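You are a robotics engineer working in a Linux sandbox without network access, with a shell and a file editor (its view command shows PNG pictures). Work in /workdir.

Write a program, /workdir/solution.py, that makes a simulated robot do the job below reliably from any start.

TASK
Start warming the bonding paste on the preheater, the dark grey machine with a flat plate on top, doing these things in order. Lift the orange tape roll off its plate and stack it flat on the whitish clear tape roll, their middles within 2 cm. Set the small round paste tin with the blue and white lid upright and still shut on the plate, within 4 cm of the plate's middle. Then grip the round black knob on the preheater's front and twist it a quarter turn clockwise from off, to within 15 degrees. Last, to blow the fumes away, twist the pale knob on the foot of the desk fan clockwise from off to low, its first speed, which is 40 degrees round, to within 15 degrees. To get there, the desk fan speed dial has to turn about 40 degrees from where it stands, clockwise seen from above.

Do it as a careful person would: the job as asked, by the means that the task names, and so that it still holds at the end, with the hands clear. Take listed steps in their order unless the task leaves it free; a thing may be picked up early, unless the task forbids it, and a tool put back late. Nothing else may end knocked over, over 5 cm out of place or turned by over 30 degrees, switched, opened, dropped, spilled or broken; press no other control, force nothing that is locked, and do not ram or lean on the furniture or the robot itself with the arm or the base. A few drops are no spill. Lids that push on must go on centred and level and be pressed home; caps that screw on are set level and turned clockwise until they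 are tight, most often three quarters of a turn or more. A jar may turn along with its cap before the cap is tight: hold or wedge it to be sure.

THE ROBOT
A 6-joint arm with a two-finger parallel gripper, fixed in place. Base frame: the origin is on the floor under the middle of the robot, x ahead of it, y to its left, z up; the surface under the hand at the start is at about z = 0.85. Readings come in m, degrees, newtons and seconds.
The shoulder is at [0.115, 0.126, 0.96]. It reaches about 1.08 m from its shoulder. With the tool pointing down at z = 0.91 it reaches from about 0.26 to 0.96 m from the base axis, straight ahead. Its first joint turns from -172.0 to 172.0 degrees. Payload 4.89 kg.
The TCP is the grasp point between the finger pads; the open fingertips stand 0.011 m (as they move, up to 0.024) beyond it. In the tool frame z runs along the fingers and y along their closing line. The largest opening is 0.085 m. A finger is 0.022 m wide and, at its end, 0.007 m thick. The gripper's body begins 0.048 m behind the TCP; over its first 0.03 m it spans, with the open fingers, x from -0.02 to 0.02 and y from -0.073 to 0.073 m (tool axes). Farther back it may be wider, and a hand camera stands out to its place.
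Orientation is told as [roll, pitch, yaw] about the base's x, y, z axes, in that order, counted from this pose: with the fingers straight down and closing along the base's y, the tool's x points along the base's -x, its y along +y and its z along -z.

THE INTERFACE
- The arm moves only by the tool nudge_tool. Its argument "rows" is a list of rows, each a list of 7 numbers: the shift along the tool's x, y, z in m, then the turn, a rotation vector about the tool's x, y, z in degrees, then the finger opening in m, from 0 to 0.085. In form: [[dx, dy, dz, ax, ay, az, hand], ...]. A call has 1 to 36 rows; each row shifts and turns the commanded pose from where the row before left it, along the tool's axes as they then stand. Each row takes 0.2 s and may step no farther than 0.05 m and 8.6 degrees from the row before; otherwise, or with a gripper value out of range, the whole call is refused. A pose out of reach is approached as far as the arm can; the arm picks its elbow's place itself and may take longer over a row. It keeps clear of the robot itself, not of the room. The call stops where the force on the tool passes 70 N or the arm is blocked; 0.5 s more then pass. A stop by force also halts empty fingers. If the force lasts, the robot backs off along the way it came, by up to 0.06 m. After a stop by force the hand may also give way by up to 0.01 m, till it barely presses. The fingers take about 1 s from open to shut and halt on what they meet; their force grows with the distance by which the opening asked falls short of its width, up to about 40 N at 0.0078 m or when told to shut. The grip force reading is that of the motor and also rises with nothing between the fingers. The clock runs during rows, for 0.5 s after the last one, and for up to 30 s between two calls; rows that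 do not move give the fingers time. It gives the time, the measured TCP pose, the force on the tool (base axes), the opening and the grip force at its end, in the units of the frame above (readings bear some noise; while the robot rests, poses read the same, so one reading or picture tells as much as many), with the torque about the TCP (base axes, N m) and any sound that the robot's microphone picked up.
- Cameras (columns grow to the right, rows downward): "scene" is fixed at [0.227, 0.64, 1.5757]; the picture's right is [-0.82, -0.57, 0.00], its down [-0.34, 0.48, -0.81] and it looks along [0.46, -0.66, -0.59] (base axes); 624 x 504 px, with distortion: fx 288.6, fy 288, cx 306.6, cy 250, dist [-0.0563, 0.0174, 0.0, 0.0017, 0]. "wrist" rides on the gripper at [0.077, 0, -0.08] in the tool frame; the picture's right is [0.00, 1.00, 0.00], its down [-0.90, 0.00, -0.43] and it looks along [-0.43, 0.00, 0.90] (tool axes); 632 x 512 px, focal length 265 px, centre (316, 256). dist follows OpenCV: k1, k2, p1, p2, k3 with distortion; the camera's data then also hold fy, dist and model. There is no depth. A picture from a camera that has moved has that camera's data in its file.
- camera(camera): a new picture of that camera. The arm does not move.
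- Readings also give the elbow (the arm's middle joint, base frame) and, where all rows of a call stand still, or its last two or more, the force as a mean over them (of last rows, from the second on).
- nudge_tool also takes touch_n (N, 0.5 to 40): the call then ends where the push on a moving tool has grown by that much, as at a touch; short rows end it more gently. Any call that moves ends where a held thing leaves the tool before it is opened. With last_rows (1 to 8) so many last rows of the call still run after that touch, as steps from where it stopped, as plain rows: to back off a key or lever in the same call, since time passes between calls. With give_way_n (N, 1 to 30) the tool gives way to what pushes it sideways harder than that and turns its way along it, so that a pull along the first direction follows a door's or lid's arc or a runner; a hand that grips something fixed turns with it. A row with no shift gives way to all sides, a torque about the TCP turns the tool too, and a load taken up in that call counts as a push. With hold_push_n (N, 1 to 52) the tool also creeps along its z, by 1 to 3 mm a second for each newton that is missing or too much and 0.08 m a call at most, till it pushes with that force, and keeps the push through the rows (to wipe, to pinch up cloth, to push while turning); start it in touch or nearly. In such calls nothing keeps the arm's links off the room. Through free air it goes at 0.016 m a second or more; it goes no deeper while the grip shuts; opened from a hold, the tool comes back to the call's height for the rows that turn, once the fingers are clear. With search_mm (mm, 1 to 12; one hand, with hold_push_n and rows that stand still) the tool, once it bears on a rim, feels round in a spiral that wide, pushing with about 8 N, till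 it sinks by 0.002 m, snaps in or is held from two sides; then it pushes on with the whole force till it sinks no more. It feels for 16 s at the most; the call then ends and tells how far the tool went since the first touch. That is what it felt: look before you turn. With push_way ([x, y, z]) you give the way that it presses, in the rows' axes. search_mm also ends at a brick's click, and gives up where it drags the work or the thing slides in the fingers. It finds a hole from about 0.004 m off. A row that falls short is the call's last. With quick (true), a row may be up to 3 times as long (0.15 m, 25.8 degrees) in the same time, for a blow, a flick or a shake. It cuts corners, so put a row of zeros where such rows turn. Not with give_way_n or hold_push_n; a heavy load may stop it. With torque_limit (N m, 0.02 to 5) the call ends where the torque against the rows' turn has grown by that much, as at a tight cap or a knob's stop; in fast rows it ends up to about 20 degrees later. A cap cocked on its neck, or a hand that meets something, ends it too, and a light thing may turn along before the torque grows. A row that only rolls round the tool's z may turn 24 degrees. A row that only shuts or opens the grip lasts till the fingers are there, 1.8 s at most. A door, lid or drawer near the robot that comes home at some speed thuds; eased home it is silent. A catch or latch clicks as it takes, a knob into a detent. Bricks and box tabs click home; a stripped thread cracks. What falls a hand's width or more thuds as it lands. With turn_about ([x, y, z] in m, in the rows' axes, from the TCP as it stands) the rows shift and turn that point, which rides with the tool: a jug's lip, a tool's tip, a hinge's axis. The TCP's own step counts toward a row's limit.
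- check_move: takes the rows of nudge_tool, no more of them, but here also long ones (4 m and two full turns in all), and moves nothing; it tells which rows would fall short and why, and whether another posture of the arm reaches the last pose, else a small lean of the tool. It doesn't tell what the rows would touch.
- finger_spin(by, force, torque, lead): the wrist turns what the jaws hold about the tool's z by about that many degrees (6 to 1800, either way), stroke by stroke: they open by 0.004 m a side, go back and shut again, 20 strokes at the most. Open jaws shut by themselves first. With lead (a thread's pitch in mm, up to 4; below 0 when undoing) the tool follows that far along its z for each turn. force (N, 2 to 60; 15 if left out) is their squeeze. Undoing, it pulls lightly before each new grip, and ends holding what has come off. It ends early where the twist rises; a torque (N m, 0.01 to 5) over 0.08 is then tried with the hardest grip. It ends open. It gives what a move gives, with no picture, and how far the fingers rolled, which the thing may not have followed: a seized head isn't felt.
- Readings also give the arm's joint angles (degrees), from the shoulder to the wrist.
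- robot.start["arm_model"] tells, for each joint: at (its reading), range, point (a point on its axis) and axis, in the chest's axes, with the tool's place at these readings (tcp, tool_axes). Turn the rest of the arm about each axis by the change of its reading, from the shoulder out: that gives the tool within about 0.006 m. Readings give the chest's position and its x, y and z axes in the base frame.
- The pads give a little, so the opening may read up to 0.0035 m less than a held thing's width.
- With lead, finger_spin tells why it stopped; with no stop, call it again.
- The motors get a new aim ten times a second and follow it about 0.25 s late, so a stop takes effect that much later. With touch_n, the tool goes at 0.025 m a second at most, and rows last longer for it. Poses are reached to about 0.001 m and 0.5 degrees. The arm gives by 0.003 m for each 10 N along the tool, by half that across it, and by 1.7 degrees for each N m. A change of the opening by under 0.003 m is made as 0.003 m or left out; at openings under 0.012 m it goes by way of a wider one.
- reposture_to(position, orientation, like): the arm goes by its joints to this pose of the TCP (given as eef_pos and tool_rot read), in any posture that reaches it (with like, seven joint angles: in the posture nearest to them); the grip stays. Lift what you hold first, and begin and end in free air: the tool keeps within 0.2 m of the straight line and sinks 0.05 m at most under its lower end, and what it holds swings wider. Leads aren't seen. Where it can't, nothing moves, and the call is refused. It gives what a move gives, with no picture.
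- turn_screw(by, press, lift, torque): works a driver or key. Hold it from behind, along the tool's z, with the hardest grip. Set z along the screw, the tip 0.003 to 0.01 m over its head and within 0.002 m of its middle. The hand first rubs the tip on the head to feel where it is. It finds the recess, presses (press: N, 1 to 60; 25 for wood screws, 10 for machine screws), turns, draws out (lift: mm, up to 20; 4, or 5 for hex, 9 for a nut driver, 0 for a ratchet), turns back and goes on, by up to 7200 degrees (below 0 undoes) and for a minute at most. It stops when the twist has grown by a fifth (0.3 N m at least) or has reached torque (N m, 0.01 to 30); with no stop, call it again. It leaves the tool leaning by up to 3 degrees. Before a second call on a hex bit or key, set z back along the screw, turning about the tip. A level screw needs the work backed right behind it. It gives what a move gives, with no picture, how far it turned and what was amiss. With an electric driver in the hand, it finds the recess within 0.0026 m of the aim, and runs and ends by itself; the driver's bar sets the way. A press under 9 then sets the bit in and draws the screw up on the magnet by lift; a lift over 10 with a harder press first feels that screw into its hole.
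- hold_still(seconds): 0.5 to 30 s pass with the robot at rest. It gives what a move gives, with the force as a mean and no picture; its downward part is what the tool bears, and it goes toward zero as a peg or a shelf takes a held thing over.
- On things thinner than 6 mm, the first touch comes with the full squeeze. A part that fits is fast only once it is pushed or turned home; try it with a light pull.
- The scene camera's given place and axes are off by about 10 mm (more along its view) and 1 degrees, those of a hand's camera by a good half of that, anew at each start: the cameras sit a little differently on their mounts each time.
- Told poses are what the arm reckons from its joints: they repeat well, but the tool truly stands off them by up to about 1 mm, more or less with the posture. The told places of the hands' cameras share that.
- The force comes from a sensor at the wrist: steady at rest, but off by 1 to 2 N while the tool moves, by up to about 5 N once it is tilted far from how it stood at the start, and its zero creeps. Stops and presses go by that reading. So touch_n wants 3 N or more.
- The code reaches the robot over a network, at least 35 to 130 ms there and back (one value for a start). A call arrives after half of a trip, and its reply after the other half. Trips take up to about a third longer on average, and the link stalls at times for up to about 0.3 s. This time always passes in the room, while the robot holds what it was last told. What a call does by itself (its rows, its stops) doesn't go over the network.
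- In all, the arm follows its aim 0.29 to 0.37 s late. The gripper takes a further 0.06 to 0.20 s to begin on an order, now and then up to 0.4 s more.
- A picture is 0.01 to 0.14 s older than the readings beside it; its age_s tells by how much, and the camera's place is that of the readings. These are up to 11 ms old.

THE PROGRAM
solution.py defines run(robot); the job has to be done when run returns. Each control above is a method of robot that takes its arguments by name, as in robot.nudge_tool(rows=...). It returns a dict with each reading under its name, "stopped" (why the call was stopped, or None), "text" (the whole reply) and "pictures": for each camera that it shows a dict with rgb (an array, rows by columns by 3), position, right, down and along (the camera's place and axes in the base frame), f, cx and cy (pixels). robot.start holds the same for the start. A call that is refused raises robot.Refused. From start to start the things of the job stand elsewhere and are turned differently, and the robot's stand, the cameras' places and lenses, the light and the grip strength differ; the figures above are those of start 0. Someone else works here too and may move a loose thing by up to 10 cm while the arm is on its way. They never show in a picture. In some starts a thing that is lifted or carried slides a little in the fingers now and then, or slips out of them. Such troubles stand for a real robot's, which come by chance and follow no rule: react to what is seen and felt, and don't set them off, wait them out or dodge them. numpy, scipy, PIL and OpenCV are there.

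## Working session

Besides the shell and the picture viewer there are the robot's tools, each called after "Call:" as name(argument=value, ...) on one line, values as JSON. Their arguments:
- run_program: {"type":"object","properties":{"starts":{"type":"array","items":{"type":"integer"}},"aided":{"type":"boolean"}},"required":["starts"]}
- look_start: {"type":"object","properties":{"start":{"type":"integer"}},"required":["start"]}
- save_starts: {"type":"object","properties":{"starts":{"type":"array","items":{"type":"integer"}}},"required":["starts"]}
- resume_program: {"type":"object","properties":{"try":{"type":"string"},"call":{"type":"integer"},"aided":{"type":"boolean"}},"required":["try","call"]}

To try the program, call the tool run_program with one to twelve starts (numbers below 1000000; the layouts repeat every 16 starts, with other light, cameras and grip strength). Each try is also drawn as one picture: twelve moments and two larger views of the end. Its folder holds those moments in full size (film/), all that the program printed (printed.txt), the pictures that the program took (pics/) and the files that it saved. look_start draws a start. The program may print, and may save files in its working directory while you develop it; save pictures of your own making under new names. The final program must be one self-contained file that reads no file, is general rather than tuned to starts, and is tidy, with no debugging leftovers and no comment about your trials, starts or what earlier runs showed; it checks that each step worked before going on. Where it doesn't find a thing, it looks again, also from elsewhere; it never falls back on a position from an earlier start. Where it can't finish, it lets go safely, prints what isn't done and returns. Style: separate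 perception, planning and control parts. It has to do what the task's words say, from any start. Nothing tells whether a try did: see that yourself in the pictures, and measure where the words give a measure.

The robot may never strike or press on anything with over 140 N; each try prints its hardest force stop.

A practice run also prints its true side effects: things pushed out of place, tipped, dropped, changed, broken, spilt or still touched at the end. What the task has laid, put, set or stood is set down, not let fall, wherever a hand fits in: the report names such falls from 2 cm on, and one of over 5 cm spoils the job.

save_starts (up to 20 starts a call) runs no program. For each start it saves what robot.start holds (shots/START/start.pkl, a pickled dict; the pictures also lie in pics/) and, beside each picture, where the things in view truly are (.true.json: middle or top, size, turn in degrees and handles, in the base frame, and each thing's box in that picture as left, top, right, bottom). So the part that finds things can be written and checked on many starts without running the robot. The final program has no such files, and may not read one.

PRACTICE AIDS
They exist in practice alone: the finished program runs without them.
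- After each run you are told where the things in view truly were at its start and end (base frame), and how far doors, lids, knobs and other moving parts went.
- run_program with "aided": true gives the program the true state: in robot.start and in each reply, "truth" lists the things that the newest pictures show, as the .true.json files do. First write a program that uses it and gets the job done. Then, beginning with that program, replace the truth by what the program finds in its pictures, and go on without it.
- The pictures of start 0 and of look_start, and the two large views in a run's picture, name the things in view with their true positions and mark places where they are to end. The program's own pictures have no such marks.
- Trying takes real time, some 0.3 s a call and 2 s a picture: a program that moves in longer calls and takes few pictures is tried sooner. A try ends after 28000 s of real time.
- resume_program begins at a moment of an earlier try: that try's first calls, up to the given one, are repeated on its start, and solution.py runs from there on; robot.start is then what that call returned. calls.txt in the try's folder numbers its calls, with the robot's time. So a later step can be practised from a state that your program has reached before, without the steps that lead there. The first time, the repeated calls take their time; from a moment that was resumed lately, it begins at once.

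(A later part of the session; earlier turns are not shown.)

```bash
cd /workdir/dev && ls -la && cat p1_head.py p2_core.py
```

```text
total 96
drwxr-xr-x 2 agent agent  4096 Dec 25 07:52 .
drwxr-xr-x 7 agent agent  4096 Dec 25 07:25 ..
-rw-r--r-- 1 agent agent  3526 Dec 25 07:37 base.py
-rw-r--r-- 1 agent agent   624 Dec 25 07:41 data.py
-rw-r--r-- 1 agent agent   703 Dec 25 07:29 geo.py
-rw-r--r-- 1 agent agent  1806 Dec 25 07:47 lib.py
-rw-r--r-- 1 agent agent   768 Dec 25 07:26 mont.py
-rw-r--r-- 1 agent agent   852 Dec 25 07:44 mounts.pkl
-rw-r--r-- 1 agent agent  1508 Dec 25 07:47 mounts2.pkl
-rw-r--r-- 1 agent agent  3617 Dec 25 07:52 p1_head.py
-rw-r--r-- 1 agent agent 10077 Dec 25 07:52 p2_core.py
-rw-r--r-- 1 agent agent  8316 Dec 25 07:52 p3_things.py
-rw-r--r-- 1 agent agent  2408 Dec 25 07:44 t_ba.py
-rw-r--r-- 1 agent agent  1120 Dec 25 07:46 t_dim.py
-rw-r--r-- 1 agent agent  2826 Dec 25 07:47 t_dim2.py
-rw-r--r-- 1 agent agent  3193 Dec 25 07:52 t_find.py
-rw-r--r-- 1 agent agent   872 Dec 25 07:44 t_pad.py
-rw-r--r-- 1 agent agent  2223 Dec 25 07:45 t_pad2.py
-rw-r--r-- 1 agent agent   314 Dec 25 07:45 t_pad3.py
-rw-r--r-- 1 agent agent  2488 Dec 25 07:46 t_pad4.py
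"""Start warming the bonding paste: clear the preheater's plate, set the tin on it, turn on heat and fan.

The file has five parts: dimensions, perception, planning, control and the job itself.
Lengths are in metres and angles in degrees, in the robot's base frame unless said otherwise.
"""
from collections import namedtuple
from functools import lru_cache

import cv2
import numpy as np
from scipy.ndimage import maximum_filter
from scipy.spatial.transform import Rotation

# ----------------------------------------------------------------------------------------------
# Dimensions and frames
# ----------------------------------------------------------------------------------------------

X, Y, Z = np.eye(3)

BENCH_Z = 0.85
ROLL_RADIUS, ROLL_BORE = 0.046, 0.038
ORANGE_HEIGHT, CLEAR_HEIGHT = 0.010, 0.012
TIN_HEIGHT, LID_RADIUS, LID_HEIGHT, LABEL_RADIUS = 0.019, 0.028, 0.009, 0.0235
PLATE_DEPTH, PLATE_WIDTH, PLATE_HEIGHT = 0.200, 0.430, 0.078
PLATE_Z = BENCH_Z + PLATE_HEIGHT
PANEL_SETBACK = 0.111                       # from the preheater's front to the plate's middle
KNOB_RADIUS, KNOB_LENGTH, KNOB_HEIGHT = 0.013, 0.0185, 0.034
POINTER_LENGTH, POINTER_WIDTH = 0.0112, 0.0028
FOOT_RADIUS, FOOT_HEIGHT = 0.105, 0.013
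BOSS_RADIUS, BOSS_HEIGHT, BOSS_WALL = 0.0346, 0.035, 0.019   # the step on the fan's foot that bears the dial
DIAL_RADIUS, DIAL_HEIGHT = 0.0154, 0.015
RIB_LENGTH, RIB_WIDTH, RIB_HEIGHT = 0.032, 0.0087, 0.0115
CAGE_RADIUS, CAGE_BOTTOM = 0.14, 0.12

WIDE_OPEN = 0.085
FINGER_WIDTH, FINGER_THICKNESS, PAD_LENGTH = 0.022, 0.007, 0.0375
CAMERA_PLACE = np.array([0.077, 0.0, -0.08])  # in the tool frame
CAMERA_PITCH = 25.5                           # between the camera's view and the fingers


def turn(axis, degrees):
    return Rotation.from_rotvec(np.radians(degrees) * np.asarray(axis, float)).as_matrix()


def heading(degrees):
    return turn(Z, degrees) @ X


def bearing(vector):
    return np.degrees(np.arctan2(vector[1], vector[0]))


def wrap(degrees, period=360.0):
    return (degrees + period / 2) % period - period / 2


def level_distance(a, b):
    return float(np.linalg.norm((a - b)[:2]))


def finger_reach(opening):
    """How far the fingertips stand beyond the TCP; their links swing forward as they shut."""
    def link(width):
        return np.sqrt(0.0572 ** 2 - (width / 2 - 0.005) ** 2)
    return 0.011 + link(opening) - link(WIDE_OPEN)


class Pose(namedtuple("Pose", "origin axes")):
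    """A frame: its origin, and a matrix with its axes as columns."""

    def place(self, points):
        return self.origin + np.asarray(points) @ self.axes.T

    def local(self, points):
        return (np.asarray(points) - self.origin) @ self.axes

    def carry(self, inner):
        return Pose(self.place(inner.origin), self.axes @ inner.axes)

    def relative(self, other):
        return Pose(self.local(other.origin), self.axes.T @ other.axes)

    def shifted(self, shift):
        return Pose(self.origin + shift, self.axes)

    def stepped(self, step):
        """Shifted by step[:3] along, and turned by step[3:] about, its own axes."""
        return Pose(self.place(step[:3]), self.axes @ turn(step[3:], 1.0))

    def swung(self, pivot, axis, degrees):
        rotation = turn(axis, degrees)
        return Pose(pivot + rotation @ (self.origin - pivot), rotation @ self.axes)

    @property
    def tilt(self):
        return float(np.degrees(np.arccos(np.clip(abs(self.axes[2, 2]), 0, 1))))


def level(origin, yaw=0.0):
    return Pose(np.asarray(origin, float), turn(Z, yaw))


def at_height(point, z):
    return np.array([point[0], point[1], z])


# ----------------------------------------------------------------------------------------------
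# Perception: fitting outlines to pictures
# ----------------------------------------------------------------------------------------------

# Tones are sums of log colours, so shadows and colour casts leave their edges much the same.
TONES = {
    "light": [[1 / 3, 1 / 3, 1 / 3]],
    "red": [[1.0, 0.0, 0.0]],
    "orange": [[0.6, 0.0, -0.6]],
    "blue": [[-0.3, -0.7, 1.0]],
    "grey": [[2.0, -2.0, 0.0]],
    "any": [[0.4, 0.4, 0.4], [2.0, -2.0, 0.0], [0.0, -2.0, 2.0]],
}
FAINT_EDGE = 0.03   # change of tone per pixel at which an edge counts half

# Points along an edge. Seen from the camera the tone is higher to the left of the tangents;
# with the tone "any", either side may be the higher.
Edge = namedtuple("Edge", "points tangents tone")
Fit = namedtuple("Fit", "pose support")


class View:
    """A wrist picture with its camera's pose; mount corrects the told pose, in the camera's axes."""

    def __init__(self, picture, mount=None):
        told = Pose(np.asarray(picture["position"], float),
                    np.column_stack([picture["right"], picture["down"], picture["along"]]))
        self.camera = told.carry(mount) if mount else told
        self.focal = np.array([picture["f"], picture.get("fy", picture["f"])])
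        self.centre = np.array([picture["cx"], picture["cy"]])
        rgb = picture["rgb"]
        if np.any(picture.get("dist", 0)):
            matrix = np.vstack([np.column_stack([np.diag(self.focal), self.centre]), Z])
            rgb = cv2.undistort(rgb, matrix, np.asarray(picture["dist"], float))
        self.colour = np.log(cv2.GaussianBlur(rgb.astype(np.float32), (0, 0), 0.7) + 10)
        self.tone = lru_cache(None)(self._tone)
        self.slopes = lru_cache(None)(self._slopes)

    def _tone(self, name):
        return self.colour @ np.float32(TONES[name]).T

    def _slopes(self, name):
        """Softly saturated gradients of a tone; for "any", with their angle doubled."""
        smooth = np.atleast_3d(cv2.GaussianBlur(self.tone(name), (0, 0), 1.0))
        dv, du = np.gradient(smooth, axis=(0, 1))
        power = (du ** 2 + dv ** 2).sum(axis=2) + FAINT_EDGE ** 2
        if name == "any":
            return np.dstack([(du ** 2 - dv ** 2).sum(axis=2), 2 * (du * dv).sum(axis=2)]) / power[..., None]
        return np.dstack([du, dv]) / np.sqrt(power)[..., None]

    def project(self, points):
        seen = self.camera.local(points)
        return self.centre + self.focal * seen[..., :2] / np.maximum(seen[..., 2:], 1e-3)

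    def normals(self, points, tangents):
        """The pixels of edge points, and unit vectors to the edge's left in the picture."""
        pixels = self.project(points)
        ahead = self.project(points + 1e-4 * tangents) - pixels
        ahead /= np.linalg.norm(ahead, axis=-1, keepdims=True) + 1e-12
        return pixels, ahead[..., ::-1] * [1, -1]

    def shows(self, pixels, margin=3):
        size = np.array(self.colour.shape[1::-1])
        return np.all((pixels >= margin) & (pixels < size - margin), axis=-1)

    def colours(self, points):
        return sample(self.colour, self.project(points))


def sample(image, pixels):
    """The image's values at the pixels, with channels last; zero outside of it."""
    flat = pixels.reshape(-1, 2).astype(np.float32)
    rows = np.pad(flat, ((0, -len(flat) % 512), (0, 0))).reshape(-1, 512, 2)
    values = cv2.remap(image, rows, None, cv2.INTER_LINEAR).reshape(-1, image.shape[2])
    return values[:len(flat)].reshape(*pixels.shape[:-1], -1)


def arc(radius, z, tone, first=0.0, last=360.0, count=40):
    """Part of a circle about the z axis; the tone is higher inside it."""
    angles = np.radians(first + (last - first) * (np.arange(count) + 0.5) / count)
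    cos, sin, zero = np.cos(angles), np.sin(angles), np.zeros(count)
    return Edge(np.column_stack([radius * cos, radius * sin, zero + z]), np.column_stack([-sin, cos, zero]), tone)


def near_arc(eye, radius, z, tone, count=20, trim=5.0):
    first, last = facing(eye, radius)
    return arc(radius, z, tone, first + trim, last - trim, count)


def far_arc(eye, radius, z, tone, count=20, trim=5.0):
    first, last = facing(eye, radius)
    return arc(radius, z, tone, last + trim, first + 360 - trim, count)


def flanks(eye, radius, bottom, top, tone, count=4):
    """The two straight sides of a cylinder about the z axis; the tone is higher between them."""
    left, right = (radius * heading(angle) for angle in facing(eye, radius))
    return [line(right + bottom * Z, right + top * Z, tone, count), line(left + top * Z, left + bottom * Z, tone, count)]


def inverse(edge):
    return edge._replace(tangents=-edge.tangents)


def line(start, end, tone, count=10):
    start, end = np.asarray(start, float), np.asarray(end, float)
    shares = np.linspace(0.12, 0.88, count)[:, None]
    tangent = (end - start) / np.linalg.norm(end - start)
    return Edge(start + shares * (end - start), np.tile(tangent, (count, 1)), tone)


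def rectangle(low, high, z, tone, counts):
    """A rectangle in a plane of constant z; the tone is higher inside it."""
    corners = [(low[0], low[1], z), (high[0], low[1], z), (high[0], high[1], z), (low[0], high[1], z)]
    return [line(corners[k], corners[(k + 1) % 4], tone, counts[k % 2]) for k in range(4)]


def facing(eye, radius):
    """The range of bearings in which a cylinder about the z axis turns its wall to the eye."""
    half = np.degrees(np.arccos(min(1.0, radius / max(np.hypot(eye[0], eye[1]), 1e-6))))
    return bearing(eye) - half, bearing(eye) + half


def grid(xs, ys, zs=(0.0,)):
    return np.stack(np.meshgrid(xs, ys, zs, indexing="ij"), axis=-1)


def span(half, step):
    count = int(round(half / step))
    return np.arange(-count, count + 1) * step


def scan(views, outline, pose, shifts, turns=(0.0,), count=1):
    """The poses at which an outline fits best, over a grid of shifts and turns about its z axis."""
    shape, flat = shifts.shape[:-1], shifts.reshape(-1, 3) @ pose.axes.T
    scores = np.zeros((len(turns), len(flat)))
    for view in views:
        for k, degrees in enumerate(turns):
            turned = pose.stepped([0, 0, 0, 0, 0, degrees])
            for edge in outline(turned.local(view.camera.origin)):
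                pixels, normals = view.normals(turned.place(edge.points)[:, None] + flat,
                                               (edge.tangents @ turned.axes.T)[:, None])
                if edge.tone == "any":
                    u, v = normals[..., 0], normals[..., 1]
                    normals = np.stack([u * u - v * v, 2 * u * v], -1)
                scores[k] += (sample(view.slopes(edge.tone), pixels) * normals).sum(axis=(0, 2))
    volume = scores.reshape(len(turns), *shape)
    peaks = np.flatnonzero(volume == maximum_filter(volume, size=5))
    best = peaks[np.argsort(-scores.flat[peaks])[:count]]
    return [pose.stepped([0, 0, 0, 0, 0, turns[k]]).shifted(flat[i]) for k, i in zip(*np.divmod(best, len(flat)))]


def match_edge(view, edge, pose, reach):
    """Search across an edge: the pixels where it lies, its normals, and a weight for each point."""
    pixels, normals = view.normals(pose.place(edge.points), edge.tangents @ pose.axes.T)
    steps = span(reach + 1.0, 0.5)
    profiles = sample(view.tone(edge.tone), pixels[:, None] + steps[:, None] * normals[:, None])
    slopes = profiles[:, 2:] - profiles[:, :-2]
    slopes = np.linalg.norm(slopes, axis=2) if edge.tone == "any" else slopes[..., 0]
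    offsets = steps[2:-2]
    before, middle, after = slopes[:, :-2], slopes[:, 1:-1], slopes[:, 2:]
    strength = np.where((middle >= before) & (middle > after), np.maximum(middle, 0), 0)
    best = np.arange(len(pixels)), np.argmax(strength * (1 - 0.6 * (offsets / reach) ** 2), axis=1)
    bend = np.minimum(before[best] - 2 * middle[best] + after[best], -1e-9)
    offset = offsets[best[1]] + np.clip(0.25 * (before[best] - after[best]) / bend, -0.25, 0.25)
    weight = strength[best] ** 2 / (strength[best] ** 2 + FAINT_EDGE ** 2) * view.shows(pixels)
    return pixels + offset[:, None] * normals, normals, weight


def refine(views, outline, start, spread, reaches=(5, 4, 3, 2, 2)):
    """Fit an outline's pose by robust least squares.

    spread tells how far each of the six values of Pose.stepped is expected to be off. The support
    is the share of the outline that lies on edges of the pictures.
    """
    spread = np.asarray(spread, float)
    free = np.flatnonzero(spread)
    values = np.zeros(len(free))

    def pose_of(values):
        step = np.zeros(6)
        step[free] = values * spread[free]
        return start.stepped(step)

    def misses(values):
        pose = pose_of(values)
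        return np.concatenate([((view.project(pose.place(edge.points)) - pixels) * normals).sum(axis=1)
                               for view, edge, pixels, normals, _ in matches])

    for reach in reaches:
        pose = pose_of(values)
        matches = [(view, edge, *match_edge(view, edge, pose, reach))
                   for view in views for edge in outline(pose.local(view.camera.origin))]
        strength = np.concatenate([match[-1] for match in matches])
        miss = misses(values)
        slope = np.column_stack([(misses(values + 1e-3 * unit) - miss) / 1e-3 for unit in np.eye(len(free))])
        change = np.zeros(len(free))
        for _ in range(4):
            weight = strength / (1 + ((miss + slope @ change) / (0.5 * reach)) ** 2) ** 2
            change = -np.linalg.solve(slope.T @ (weight[:, None] * slope) + np.eye(len(free)),
                                      slope.T @ (weight * miss) + values)
        values = values + change
    return Fit(pose_of(values), float(np.mean(strength * (np.abs(misses(values)) < 1.2))))


def best_fit(fits, least):
    """The pose of the best supported fit, or None if it has too little support."""
    best = max(fits, key=lambda fit: fit.support, default=None)
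    return best.pose if best and best.support >= least else None
```

```bash
cd /workdir/dev && cat p3_things.py
```

```text
# ----------------------------------------------------------------------------------------------
# Perception: the things of the job
# ----------------------------------------------------------------------------------------------

# Edges of the open hand's left half in the tool frame: of a finger pad, and of the palm.
HAND_EDGES = [
    ((-0.011, 0.0433, -0.026), (-0.011, 0.0433, 0.008)),
    ((-0.008, 0.043, 0.0109), (0.008, 0.043, 0.0109)),
    ((0.011, 0.0435, 0.0081), (0.011, 0.049, 0.0081)),
    ((0.011, 0.0435, -0.0261), (0.011, 0.0485, -0.0261)),
    ((0.011, 0.050, -0.022), (0.011, 0.050, 0.0)),
    ((0.0103, 0.0072, -0.0485), (0.0103, 0.0142, -0.0485)),
    ((0.011, 0.0, -0.0513), (0.011, 0.0072, -0.0488)),
]


def find_mount(pictures):
    """How the wrist camera truly sits, from where the open hand shows in its pictures."""
    camera = Pose(CAMERA_PLACE, turn(Y, -CAMERA_PITCH) @ np.column_stack([Y, -X, Z]))
    edges = []
    for start, end in np.array(HAND_EDGES):
        edges.append(line(camera.local(start), camera.local(end), "light"))
        edges.append(line(camera.local(end * [1, -1, 1]), camera.local(start * [1, -1, 1]), "light"))
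    blend = np.mean([picture["rgb"] for picture in pictures], axis=0)   # only the hand stays sharp
    view = View(dict(pictures[0], rgb=blend, position=np.zeros(3), right=X, down=Y, along=Z))
    shifts = grid(span(0.018, 0.001), span(0.018, 0.001), span(0.028, 0.002))
    guesses = scan([view], lambda eye: edges, view.camera, shifts, count=12)
    hand = best_fit([refine([view], lambda eye: edges, guess, [0.01] * 3 + [0.5] * 3) for guess in guesses], 0.55)
    return hand and hand.relative(view.camera)


# Outlines take the eye's place in the thing's own frame. Rolls and tin have their origin in the
# middle of their underside.

def orange_outline(eye):
    return [far_arc(eye, ROLL_RADIUS, ORANGE_HEIGHT, "orange", 26), near_arc(eye, ROLL_RADIUS, 0, "orange"),
            inverse(near_arc(eye, ROLL_BORE, ORANGE_HEIGHT, "orange", 16, trim=10)),
            inverse(far_arc(eye, ROLL_BORE, 0, "orange", 18, trim=20))]


def clear_outline(eye):
    return [arc(ROLL_RADIUS, CLEAR_HEIGHT, "red"), inverse(arc(ROLL_BORE, CLEAR_HEIGHT, "red"))]


def covered_clear_outline(eye):
    """What shows of the clear roll under the orange one: where its walls meet the bench."""
    return [near_arc(eye, ROLL_RADIUS, 0, "grey", trim=15), inverse(far_arc(eye, ROLL_BORE, 0, "grey", trim=40))]


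def tin_outline(eye):
    return [arc(LABEL_RADIUS, TIN_HEIGHT, "red", count=30), inverse(arc(LABEL_RADIUS, TIN_HEIGHT, "blue", count=20)),
            far_arc(eye, LID_RADIUS, TIN_HEIGHT, "blue", 14),
            near_arc(eye, LID_RADIUS, TIN_HEIGHT - LID_HEIGHT, "blue", 12)]


def plate_outline(eye):
    corner = np.array([PLATE_DEPTH, PLATE_WIDTH]) / 2
    return rectangle(-corner, corner, 0, "any", (10, 14))


def pointer_outline(eye):
    """The knob's origin is on the panel, with z out of it and x along the white pointer."""
    return rectangle((0, -POINTER_WIDTH / 2), (POINTER_LENGTH, POINTER_WIDTH / 2), KNOB_LENGTH, "light", (8, 2))


def foot_outline(eye):
    return [near_arc(eye, FOOT_RADIUS, 0.002, "grey", 30), far_arc(eye, FOOT_RADIUS, FOOT_HEIGHT, "grey", 30)]


def dial_body_outline(eye):
    """The dial's origin is on top of the boss, with z up and x along its rib."""
    return [near_arc(eye, DIAL_RADIUS, 0.001, "light", 14), near_arc(eye, DIAL_RADIUS, DIAL_HEIGHT, "light", 8),
            far_arc(eye, DIAL_RADIUS, DIAL_HEIGHT, "light", 10), *flanks(eye, DIAL_RADIUS, 0, DIAL_HEIGHT, "light"),
            near_arc(eye, BOSS_RADIUS, 0, "light", 18), *flanks(eye, BOSS_RADIUS, -BOSS_WALL, 0, "any")]


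def rib_outline(eye):
    corner = np.array([RIB_LENGTH, RIB_WIDTH]) / 2
    return rectangle(-corner, corner, DIAL_HEIGHT + RIB_HEIGHT, "light", (10, 3))


def search_area(near, heights):
    """Where to scan for a thing: round a point if one is given, else all over the bench in reach."""
    if near is None:
        return level([0.75, 0.05, 0.0]), grid(span(0.34, 0.004), span(0.52, 0.004), heights)
    return level(at_height(near, 0.0)), grid(span(0.13, 0.003), span(0.13, 0.003), heights)


def find_loose(views, outline, near, heights, least):
    """The pose of a round thing that lies flat at one of the heights, or leans near one."""
    base, shifts = search_area(near, heights)
    lying = base.shifted(heights[0] * Z)
    guesses = scan(views, outline, lying, shifts - heights[0] * Z, count=6)
    flat = [refine(views, outline, guess, [0.006, 0.006, 0.001, 0, 0, 0]) for guess in guesses]
    free = [refine(views, outline, guess, [0.01, 0.01, 0.01, 10, 10, 0], (8, 6, 5, 4, 3, 2, 2)) for guess in guesses]
    return best_fit(flat + [fit._replace(support=fit.support - 0.08) for fit in free], least)


def find_orange_roll(views, near=None):
    return find_loose(views, orange_outline, near, (BENCH_Z, BENCH_Z + CLEAR_HEIGHT, PLATE_Z), 0.5)


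def find_tin(views, near=None):
    return find_loose(views, tin_outline, near, (BENCH_Z, PLATE_Z), 0.6)


def find_clear_roll(views, near=None, outline=clear_outline, least=0.45):
    base, shifts = search_area(near, (0.0,))
    guesses = scan(views, outline, base.shifted(BENCH_Z * Z), shifts, count=6)
    return best_fit([refine(views, outline, guess, [0.006, 0.006, 0, 0, 0, 0], (3, 2, 2)) for guess in guesses], least)


def find_preheater(views):
    """The middle of the plate's top, with x pointing from the preheater's front to its back."""
    shifts = grid(span(0.24, 0.006), span(0.42, 0.006))
    guesses = scan(views[:1], plate_outline, level([0.80, 0.05, PLATE_Z]), shifts, span(40, 2.0), count=8)
    return best_fit([refine(views, plate_outline, guess, [0.01, 0.01, 0, 0, 0, 2]) for guess in guesses], 0.6)


def find_knob(views, preheater):
    """The knob's frame while its pointer stands at off, straight up."""
    panel = preheater.carry(Pose(np.array([-PANEL_SETBACK, 0, KNOB_HEIGHT - PLATE_HEIGHT]), np.column_stack([Z, Y, -X])))
    shifts = grid(span(0.002, 0.001), span(PLATE_WIDTH / 2, 0.001), span(0.008, 0.001))
    guesses = scan(views, pointer_outline, panel, shifts, count=8)
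    fits = [refine(views, pointer_outline, guess, [0.001, 0.003, 0.003, 0, 0, 0], (2, 2, 2)) for guess in guesses]
    return best_fit([fit for fit in fits if shows_pointer(views, fit.pose)], 0.6)


def shows_pointer(views, knob):
    """Whether the pointer is clearly lighter than all the rest of the knob's face."""
    pointer = knob.place(line(KNOB_LENGTH * Z, KNOB_LENGTH * Z + POINTER_LENGTH * X, None).points)
    face = knob.place(arc(0.6 * KNOB_RADIUS, KNOB_LENGTH, None, 45, 315).points)
    return all(np.median(view.colours(pointer).mean(axis=1)) > view.colours(face).mean(axis=1).max() + 0.3
               for view in views)


def read_knob(views, knob):
    """How far the knob stands clockwise from off, or None."""
    guesses = scan(views, pointer_outline, knob, grid(span(0.003, 0.001), span(0.003, 0.001)), span(180, 4.0), count=4)
    fits = [refine(views, pointer_outline, guess, [0.002, 0.002, 0, 0, 0, 5], (2, 2, 2)) for guess in guesses]
    turned = best_fit([fit for fit in fits if shows_pointer(views, fit.pose)], 0.6)
    return turned and -bearing(knob.relative(turned).axes[:, 0])


def find_fan_foot(views):
    base, shifts = search_area(None, (0.0,))
    guesses = scan(views, foot_outline, base.shifted(BENCH_Z * Z), shifts, count=6)
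    return best_fit([refine(views, foot_outline, guess, [0.01, 0.01, 0, 0, 0, 0]) for guess in guesses], 0.35)


def find_dial(views, foot):
    """The dial's frame; its x axis lies along the rib, either way."""
    shifts = grid(span(FOOT_RADIUS - 0.02, 0.002), span(FOOT_RADIUS - 0.02, 0.002))
    guesses = scan(views, dial_body_outline, foot.shifted(BOSS_HEIGHT * Z), shifts, count=5)
    body = best_fit([refine(views, dial_body_outline, guess, [0.003, 0.003, 0.0005, 0, 0, 0], (3, 2, 2))
                     for guess in guesses], 0.4)
    if body is None:
        return None
    guesses = scan(views, rib_outline, body, grid(span(0.001, 0.001), span(0.001, 0.001)), span(90, 3.0), count=3)
    rib = best_fit([refine(views, rib_outline, guess, [0.001, 0.001, 0.001, 0, 0, 5], (2, 2, 2)) for guess in guesses], 0.4)
    return rib and Pose(body.origin, rib.axes)
```

```bash
cd /workdir/dev && cat lib.py data.py t_find.py base.py && cat ../solution.py | sed -n '/def job/,$p'
```

```text
import glob
src=''.join(open(f).read() for f in sorted(glob.glob('/workdir/dev/p[0-9]_*.py')))
exec(compile(src,'joined','exec'))
from data import *
def draw(view,pic,outline,pose,crop=None,scale=3,gamma=0.7):
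    im=(255*(pic['rgb']/255.)**gamma).astype(np.uint8)
    P=np.vstack([view.project(pose.place(e.points)) for e in outline(pose.local(view.camera.origin))])
    c=((P.min(0)+P.max(0))/2).astype(int); hw,hh=crop or (60,60)
    im=cv2.copyMakeBorder(im,400,400,400,400,cv2.BORDER_CONSTANT)
    c=np.clip(c,-50,700)
    sub=cv2.resize(im[c[1]-hh+400:c[1]+hh+400,c[0]-hw+400:c[0]+hw+400],None,fx=scale,fy=scale,interpolation=cv2.INTER_CUBIC)
    for p in P:
        q=(p-(c-[hw,hh])+.5)*scale-.5
        cv2.circle(sub,(int(round(q[0])),int(round(q[1]))),1,(255,0,0),-1)
    return sub[::-1,::-1]
def tool_of(s): return Pose(np.array(s['read']['eef_pos']),Rotation.from_euler('xyz',s['read']['tool_rot'],degrees=True).as_matrix()@np.diag([-1.,1,-1]))
from scipy.optimize import least_squares
def fitdims(items,make,x0,prior=.003,reaches=(4,3,2,2)):
    """items: (view,pose); make(x,eye)->edges"""
    x=np.array(x0,float)
    for reach in reaches:
        obs=[(v,p,p.local(v.camera.origin),[match_edge(v,e,p,reach) for e in make(x,p.local(v.camera.origin))]) for v,p in items]
        def res(x):
            return np.concatenate([((v.project(p.place(e.points))-px)*nr).sum(1)*w for v,p,eye,m in obs for e,(px,nr,w) in zip(make(x,eye),m)]+[(x-x0)/prior])
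        R=least_squares(res,x,loss='soft_l1',x_scale=1e-3,diff_step=1e-3); x=R.x
    return np.round(x,4), np.round([np.mean([m[i][2].mean() for *_,m in obs]) for i in range(len(obs[0][3]))],2), round(float(np.median(abs(R.fun))),2)
def mounts():
    return {k:Pose(*m) for k,m in pickle.load(open('/workdir/dev/mounts2.pkl','rb')).items()}
import pickle,glob,numpy as np,cv2
def load(pat):
    return {f.split('/')[-2]:pickle.load(open(f,'rb')) for f in sorted(glob.glob('/workdir/runs/'+pat+'/shots.pkl'))}
def sheet(ims,cols,out='/tmp/a.png',scale=1):
    ims=[cv2.resize(np.ascontiguousarray(i),None,fx=scale,fy=scale,interpolation=cv2.INTER_AREA if scale<1 else cv2.INTER_CUBIC) for i in ims]
    h=max(i.shape[0] for i in ims);w=max(i.shape[1] for i in ims)
    W=np.zeros((h*((len(ims)+cols-1)//cols),w*cols,3),np.uint8)
    for k,i in enumerate(ims): W[(k//cols)*h:(k//cols)*h+i.shape[0],(k%cols)*w:(k%cols)*w+i.shape[1]]=i
    cv2.imwrite(out,W[...,::-1])
import lib,time,sys
from lib import *
D=load(sys.argv[1]); sel=sys.argv[2].split(',')
try: MM=mounts()
except: MM={}
log=[]
bf=lib.best_fit
def spy(fits,least):
    fits=sorted(fits,key=lambda f:-f.support)
    other=[f.support for f in fits if np.linalg.norm(f.pose.origin-fits[0].pose.origin)>.012]
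    log.append((round(fits[0].support,2) if fits else None,round(other[0],2) if other else 0)); return bf(fits,least)
lib.best_fit=spy
R={}
def rep(name,k,p,t,extra=None):
    e=np.r_[(p.origin-t)*1e3,p.tilt if extra is None else extra] if p else np.full(4,np.nan)
    R.setdefault(name,[]).append((k,e,log[-1],time.time()-t0))
for k,S in D.items():
    if k not in MM: MM[k]=find_mount([s['pic'] for s in S if s['tag'] in('over','plate')]); pickle.dump({k:tuple(m) for k,m in MM.items()},open('mounts2.pkl','wb'))
    V=lambda *tags:[View(s['pic'],MM[k]) for s in S if s['tag'] in tags]
    T=lambda tag:[s for s in S if s['tag']==tag][-1]['truth']
    def c(tag,n):
        t=T(tag)
        if n=='tin': 
            l=t.get('paste tin lid'); return np.array(l['centre'])-[0,0,.015] if l else np.array(t['bonding paste tin']['centre'])-[0,0,.008]
        n={'o':'heat tape roll','c':'clear tape roll'}[n]; return np.array(t[n]['centre'])-[0,0,t[n]['size'][2]/2]
    pre=level(T('over')['preheater plate']['top']); piv=np.array(T('fan')['desk fan speed dial']['pivot']); foot=level(at_height(piv+.064*heading(-25),.85))
    for name,f,n,tags in [('orange',find_orange_roll,'o',['over','ring','ringhover','stack','end']),('clear',find_clear_roll,'c',['over','ringcarry','ringlow']),('tin',find_tin,'tin',['over','tin','tinhover','tinplaced','end'])]:
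        if name in sel:
            for tag in tags:
                t0=time.time(); t=c(tag,n); rep(name+' '+tag,k,f(V(tag),None if tag in('over','end') else t+[.02,.03,0]),t)
    if 'cover' in sel:
        t0=time.time(); t=c('stack','c'); rep('cover',k,find_clear_roll(V('stack'),t+[.01,0,0],covered_clear_outline,.1),t)
    if 'plate' in sel:
        for tag in('over','plate'):
            t0=time.time(); p=find_preheater(V(tag)); rep('plate '+tag,k,p,pre.origin,p and bearing(p.axes[:,0]))
    if 'knob' in sel:
        for tag in('plate','knobfar','knob'):
            t0=time.time(); p=find_knob(V(tag),pre.shifted([-.002,0,0])); rep('knob '+tag,k,p,T('knob')['preheater dial']['pivot'],0)
        a=read_knob(V('knobdone'),p); rep('knob read',k,p,p.origin,a-T('knobdone')['preheater dial']['now'])
    if 'fan' in sel:
        t0=time.time(); rep('foot',k,find_fan_foot(V('over')),foot.origin)
        for tag in('plate','fanfar','fan','fannear','fandone'):
            t0=time.time(); p=find_dial(V(tag),foot); rep('dial '+tag,k,p,piv-[0,0,.001],p and wrap(-bearing(p.axes[:,0])-25-T(tag)['desk fan speed dial']['now'],180))
np.set_printoptions(precision=1,suppress=True,linewidth=200)
for n,L in R.items():
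    E=np.array([l[1] for l in L]); bad=[(l[0],l[1],l[2]) for l in L if not (np.abs(l[1])<5).all()]; E=E[(np.abs(E)<5).all(1)]
    print(f'{n:16s}',*(('mean',E.mean(0),'max',np.abs(E).max(0)) if len(E) else ()),'sup',min(l[2][0] or 0 for l in L),'2nd',max(l[2][1] for l in L),'t %.1f'%np.mean([l[3] for l in L]),bad or '')
import numpy as np, pickle, json
from scipy.spatial.transform import Rotation as Rot
R0=np.diag([-1.,1.,-1.])
UP=np.array([0,0,1.])
def rot_of(rpy): return Rot.from_euler('xyz',rpy,degrees=True).as_matrix()@R0
def rpy_of(R): return Rot.from_matrix(R@R0).as_euler('xyz',degrees=True)
def about(ax,deg): return Rot.from_rotvec(np.array(ax,float)*np.radians(deg)).as_matrix()
def lean(elev,az=0.):
    return Rot.from_euler('yz',[-(90-elev),az],degrees=True).as_matrix()@R0
def tip(w):
    f=lambda w: np.sqrt(0.05715**2-(w/2-0.005)**2)
    return 0.011+f(w)-f(0.085)
def arc(p,R,c,ax,deg,n):
    return [(c+about(ax,deg*k/n)@(p-c),about(ax,deg*k/n)@R) for k in range(1,n+1)]
def viewpose(t,d,beta,az):
    R=lean(beta+25.3,az); b,a=np.radians([beta,az])
    cam=np.array(t)-d*np.array([np.cos(b)*np.cos(a),np.cos(b)*np.sin(a),-np.sin(b)])
    return cam-R@np.array([0.077,0,-0.08]),R
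class Arm:
    def __init__(s,robot):
        s.r=robot; s.last=robot.start; s.hand=min(0.085,robot.start['opening']); s.truth={}; s.note(robot.start); s.sync(); s.shots=[]
    def sync(s): s.p=np.array(s.last['eef_pos'],float); s.R=rot_of(s.last['tool_rot'])
    def note(s,rep):
        for t in rep.get('truth',[]):
            o=s.truth.get(t['name'])
            if o and 'centre' in t and np.linalg.norm(np.array(o['centre'])-t['centre'])>0.004: print('   MOVED',t['name'],o['centre'],t['centre'],t.get('tilt'))
            s.truth[t['name']]=t
    def cam(s,tag,c='wrist'):
        s.last=s.r.nudge_tool(rows=[[0,0,0,0,0,0,s.hand]])
        r=s.r.camera(camera=c); s.note(r)
        s.shots.append(dict(tag=tag,pic=r['pictures'][c],read={k:s.last[k] for k in('eef_pos','tool_rot','opening','clock')},truth=dict(s.truth)))
        return r
    def save(s): pickle.dump(s.shots,open('shots.pkl','wb'))
    def rows(s,poses,hand,step=0.045,turn=8.):
        p,R=s.p,s.R; rows=[]
        for q,Q in poses:
            q=np.array(q,float); rv=Rot.from_matrix(R.T@Q).as_rotvec()
            n=max(1,int(np.ceil(max(np.linalg.norm(q-p)/step,np.degrees(np.linalg.norm(rv))/turn))))
            d=(q-p)/n; dR=Rot.from_rotvec(rv/n).as_matrix()
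            for i in range(n):
                rows.append([*(R.T@d),*np.degrees(rv/n),hand]); R=R@dR
            p=q
        return [[float(v) for v in r] for r in rows]
    def show(s,tag):
        l=s.last; s.note(l)
        extra=[x for x in l['text'].split('\n') if x.split(':')[0] not in ('clock','eef_pos','tool_rot','contact_force','torque','opening','gripper_force','joint angles','elbow','chest position','chest axes',"joints allow a turn about the tool's z of",'mean force') and x!=l['stopped']]
        print(l['clock'],tag,'->',l['eef_pos'],l['tool_rot'],'F',l['contact_force'],'T',l['torque'],'o',l['opening'],l['gripper_force'],l['stopped'] or '',extra or '')
    def path(s,poses,hand=None,step=0.045,turn=8.,**kw):
        if hand is not None: s.hand=hand
        rows=s.rows(poses,s.hand,step,turn)
        for i in range(0,len(rows),36):
            s.last=s.r.nudge_tool(rows=rows[i:i+36],**kw)
            if s.last['stopped']: break
        s.p,s.R=np.array(poses[-1][0],float),poses[-1][1]
        if s.last['stopped'] or np.linalg.norm(s.p-s.last['eef_pos'])>0.005: s.sync()
        s.show('go %s'%(np.round(poses[-1][0],4).tolist()))
        return s.last
    def go(s,q,Q=None,hand=None,**kw):
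        return s.path([(q,s.R if Q is None else Q)],hand,**kw)
    def grip(s,w,n=1,**kw):
        s.hand=w; s.last=s.r.nudge_tool(rows=[[0,0,0,0,0,0,w]]*n,**kw); s.show('grip %s'%w)
def job(a):
    D=lean(90); T=a.truth
    C=lambda n: np.array(T[n]['centre'])
    a.go([0.60,-0.08,1.22],lean(70)); a.cam('over')
    a.go([0.60,0.17,1.22],lean(70)); a.cam('over')
    m=np.array(T['preheater plate']['top'])
    a.go(*viewpose(m,0.33,45,0)); a.cam('plate')
    a.go(*viewpose(C('heat tape roll'),0.2,50,0)); a.cam('ring')
    L=lean(78) if m[0]>0.9 or C('heat tape roll')[0]>0.9 else D
    off=np.array([0,0.042 if C('heat tape roll')[1]<m[1] else -0.042,0])-0.022*L[:,2]*[1,1,0]
    g=C('heat tape roll')+off
    a.go([g[0],g[1],0.99],L,0.035); a.cam('ringhover')
    g=C('heat tape roll')+off
    a.go([g[0],g[1],0.99],L); a.go([g[0],g[1],0.965],L)
    a.go([g[0],g[1],0.94],L,step=0.003,touch_n=4)
    a.go(a.p+UP*0.002,L); a.grip(0.0)
    a.go(a.p+UP*0.02,L); a.cam('ringheld')
    g=C('clear tape roll')+off
    a.go([g[0],g[1],0.975],L); a.cam('ringcarry')
    g=C('clear tape roll')+off
    a.go([g[0],g[1],0.91],L); a.cam('ringlow')
    a.go([g[0],g[1],0.875],L,step=0.003,touch_n=4)
    a.grip(0.03); a.go(a.p+UP*0.08); a.grip(0.085); a.go(*viewpose(C('clear tape roll'),0.2,50,0)); a.cam('stack')
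    tn='paste tin lid' if 'paste tin lid' in T else 'bonding paste tin'
    a.go(*viewpose(C(tn),0.18,60,0)); a.cam('tin')
    t=C(tn)-0.01*L[:,2]
    a.go([t[0],t[1],0.92],L); a.cam('tinhover')
    t=C(tn)-0.01*L[:,2]
    a.go([t[0],t[1],0.875],L); a.grip(0.0)
    a.go([t[0],t[1],0.975],L); a.cam('tinheld')
    a.go([m[0],m[1],0.975],L); a.cam('tincarry'); a.go([m[0],m[1],0.94],L,step=0.003,touch_n=4)
    a.grip(0.085); a.go(a.p+UP*0.05-0.02*L[:,2],L); a.go(*viewpose(m,0.25,45,0)); a.cam('tinplaced')
    k=np.array(T['preheater dial']['pivot']); ax=np.array([1.,0,0])
    a.go(*viewpose(k,0.25,40,0)); a.cam('knobfar')
    a.go(*viewpose(k,0.17,30,-20)); a.cam('knob')
    a.go(*viewpose(k,0.17,30,20)); a.cam('knob')
    R=lean(70); corner=k-0.003*ax-0.006*UP; p=corner-tip(0.024)*R[:,2]+0.011*R[:,0]
    p,R=arc(p,R,k,ax,-45,1)[0]
    a.go(p-0.03*R[:,2]-0.02*ax,R,0.045); a.go(p,R,step=0.01); a.grip(0.0)
    a.path(arc(a.p,a.R,k,ax,90,18))
    a.grip(0.045); a.go(a.p-0.03*a.R[:,2]-0.02*ax)
    a.go(*viewpose(k,0.17,30,0),0.085); a.cam('knobdone')
    d=np.array(T['desk fan speed dial']['pivot'])
    a.go(k+[-0.07,0,0.15],lean(60))
    a.go(*viewpose(d+UP*0.012,0.32,40,-10)); a.cam('fanfar')
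    a.go(*viewpose(d+UP*0.012,0.24,35,-30)); a.cam('fan')
    a.go(*viewpose(d+UP*0.012,0.24,35,10)); a.cam('fan')
    R=lean(45,13); fw=np.array([np.cos(np.radians(13)),np.sin(np.radians(13)),0])
    p=d+0.002*UP-tip(0.03)*R[:,2]-0.011*R[:,0]
    a.go(p-0.04*fw+0.025*UP,R); a.cam('fannear'); a.grip(0.05); a.go(p,R,step=0.01); a.grip(0.0)
    a.path(arc(a.p,a.R,d,-UP,40,10))
    a.grip(0.05); a.go(a.p-0.05*a.R[:,2])
    a.go(*viewpose(d+UP*0.012,0.24,35,-30),0.085); a.cam('fandone')
    a.go(*viewpose(d+UP*0.012,0.24,35,10)); a.cam('fandone')
    a.go([0.60,0.05,1.22],lean(70)); a.cam('end')
```

```bash
cd /workdir/dev && nproc && sed -i "s/rep('knob read',k,p,p.origin,a-T('knobdone')\['preheater dial'\]\['now'\])/rep('knob read',k,p,p.origin,np.nan if a is None else a-T('knobdone')['preheater dial']['now'])/" t_find.py && (for s in orange clear,cover tin plate knob fan; do python3 t_find.py '004_*' $s > /tmp/f_$s.txt 2>&1 & done; wait; cat /tmp/f_*.txt)
```

```text
2
clear over       mean [ 0.  -1.2  0.   0. ] max [3.6 2.5 0.  0. ] sup 0.86 2nd 0.54 t 4.5 
clear ringcarry  mean [-0.4 -0.3  0.   0. ] max [1.1 1.2 0.  0. ] sup 0.53 2nd 0.41 t 0.3 
clear ringlow    mean [-0.8  0.5  0.   0. ] max [1.4 1.6 0.  0. ] sup 0.32 2nd 0.37 t 0.4 [('004_start11', array([nan, nan, nan, nan]), (0.32, 0.26)), ('004_start2', array([nan, nan, nan, nan]), (0.38, 0.28)), ('004_start6', array([nan, nan, nan, nan]), (0.39, 0.31)), ('004_start7', array([nan, nan, nan, nan]), (0.36, 0.34))]
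cover            mean [ 0.  -0.3  0.   0. ] max [1.6 1.5 0.  0. ] sup 0.38 2nd 0.6 t 0.2 [('004_start11', array([11.6, -1.3,  0. ,  0. ]), (0.38, 0.29)), ('004_start3', array([7.1, 6.5, 0. , 0. ]), (0.58, 0.4)), ('004_start5', array([ 5.7, -1.3,  0. ,  0. ]), (0.48, 0.31)), ('004_start7', array([16.5,  0.2,  0. ,  0. ]), (0.63, 0.6))]
foot             mean [ 0.7 -1.8  0.   0. ] max [3.3 4.1 0.  0. ] sup 0.66 2nd 0.34 t 2.8 [('004_start6', array([ 6.7, -5.1,  0. ,  0. ]), (0.73, 0.32)), ('004_start7', array([ 7.5, -2.8,  0. ,  0. ]), (0.66, 0.31))]
dial plate       mean [ 0.6 -2.5 -0.1  0.2] max [3.7 4.7 0.1 0.6] sup 0.87 2nd 0 t 0.5 
dial fanfar      mean [ 0.4 -0.3 -0.   0.3] max [3.3 2.1 0.1 0.9] sup 0.79 2nd 0 t 0.5 
dial fan         mean [ 0.2 -0.2  0.3  0.2] max [1.7 2.2 1.  0.7] sup 0.88 2nd 0 t 1.2 
dial fannear     mean [ 1.   0.8  0.1 -4.1] max [1.9 2.8 0.2 4.7] sup 0.7 2nd 0 t 0.6 [('004_start11', array([-0.7,  0.8, -0. , -7.4]), (0.7, 0)), ('004_start2', array([ 2.2,  0.4,  0.1, -7.1]), (0.73, 0)), ('004_start5', array([ 0.4,  1.3,  0.4, -6.7]), (0.82, 0)), ('004_start6', array([ 5.3,  1.9,  0. , -9.1]), (0.79, 0)), ('004_start7', array([  2.1,   0.7,   0.4, -11.8]), (0.79, 0))]
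dial fandone     mean [ 0.2 -0.2  0.3 -0.7] max [1.7 2.1 1.  1.2] sup 0.88 2nd 0 t 1.1 
knob plate       mean [ 0.8 -1.1 -0.8  0. ] max [2.7 2.1 2.  0. ] sup 0.55 2nd 0 t 0.6 [('004_start3', array([nan, nan, nan, nan]), (0.55, 0))]
knob knobfar     mean [-0.5 -0.4  1.2  0. ] max [3.4 1.5 2.1 0. ] sup 0.6 2nd 0.65 t 0.6 [('004_start3', array([nan, nan, nan, nan]), (0.6, 0))]
knob knob        mean [ 0.  -0.2  0.3  0. ] max [0.9 1.5 1.2 0. ] sup 1.0 2nd 0 t 1.3 
knob read        mean [0.  0.  0.  0.2] max [0.  0.  0.  2.5] sup 0.6 2nd 0 t 1.6 [('004_start3', array([ 0.,  0.,  0., nan]), (0.6, 0))]
orange over      mean [ 1.8 -0.4  1.5  0. ] max [4.8 2.4 2.5 0. ] sup 0.93 2nd 0.71 t 11.2 [('004_start7', array([ 5.7, -1.7,  3. ,  0. ]), (0.95, 0.67))]
orange ring      mean [0.8 0.  0.  0.4] max [2.8 1.4 3.  1.5] sup 0.67 2nd 0.44 t 0.6 
orange ringhover mean [ 0.6 -0.2 -0.3  0.2] max [1.7 2.7 1.9 1.3] sup 0.58 2nd 0.36 t 0.6 
orange stack     mean [ 0.9 -0.2 -0.   0.2] max [2.1 1.3 1.  1.5] sup 0.61 2nd 0.46 t 0.5 [('004_start13', array([ 5. , -0.9,  0.6,  0. ]), (0.61, 0.33))]
orange end       mean [ 1.7 -0.1 -0.   0. ] max [4.8 1.8 0.3 0. ] sup 0.82 2nd 0.9 t 4.9 [('004_start3', array([  3.7,   5.7, -11. ,   0. ]), (0.94, 0.31)), ('004_start7', array([ 5. ,  0.5, -0.1,  0. ]), (0.89, 0.3))]
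plate over       mean [ 1.1 -2.  -0.   0.2] max [4.8 2.4 0.  0.5] sup 0.66 2nd 0.75 t 7.4 [('004_start1', array([-5.1, -0.6, -0. ,  1. ]), (0.78, 0.64)), ('004_start13', array([-7.4, -3.2, -0. ,  0. ]), (0.66, 0.62)), ('004_start3', array([-7.7, -2. , -0. ,  1.7]), (0.67, 0.66))]
plate plate      mean [-1.   0.2 -0.  -0.3] max [4.4 2.4 0.  1.2] sup 0.64 2nd 0.76 t 7.7 [('004_start13', array([33.8, -2.1, -0. , -0.1]), (0.73, 0.68)), ('004_start7', array([36.7, -1.7, -0. ,  0.4]), (0.71, 0.7))]
tin over         mean [ 0.3 -1.2  1.2  0. ] max [3.8 2.4 1.5 0. ] sup 0.88 2nd 0.45 t 6.5 
tin tin          mean [ 0.  -0.5  0.8  0. ] max [1.5 1.6 1.1 0. ] sup 0.86 2nd 0.44 t 0.5 
tin tinhover     mean [ 0.  -0.2  0.7  0. ] max [1.4 1.6 1.1 0. ] sup 0.83 2nd 0.31 t 0.6 
tin tinplaced    mean [-0.6 -0.2  1.3  0. ] max [2.1 1.8 1.5 0. ] sup 0.94 2nd 0.44 t 0.6 
tin end          mean [ 1.3 -1.2  0.5  0. ] max [1.3 1.2 0.5 0. ] sup 0.83 2nd 0.58 t 3.0 [('004_start1', array([-3.7,  0.5,  3.7,  6.6]), (0.86, 0.54)), ('004_start11', array([-3.4, -1.5,  3.6,  5. ]), (0.87, 0.54)), ('004_start13', array([-0. , -2.1,  3.1,  6.1]), (0.86, 0.56)), ('004_start2', array([-3.2, -1.3,  5. ,  6.3]), (0.86, 0.56)), ('004_start3', array([-6.3, -1.1,  4.8,  7.1]), (0.83, 0.54)), ('004_start6', array([ 6.2, -1.7,  0.2,  0. ]), (0.97, 0.55)), ('004_start7', array([ 6.7, -0.3,  0.4,  0. ]), (0.98, 0.55))]
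```

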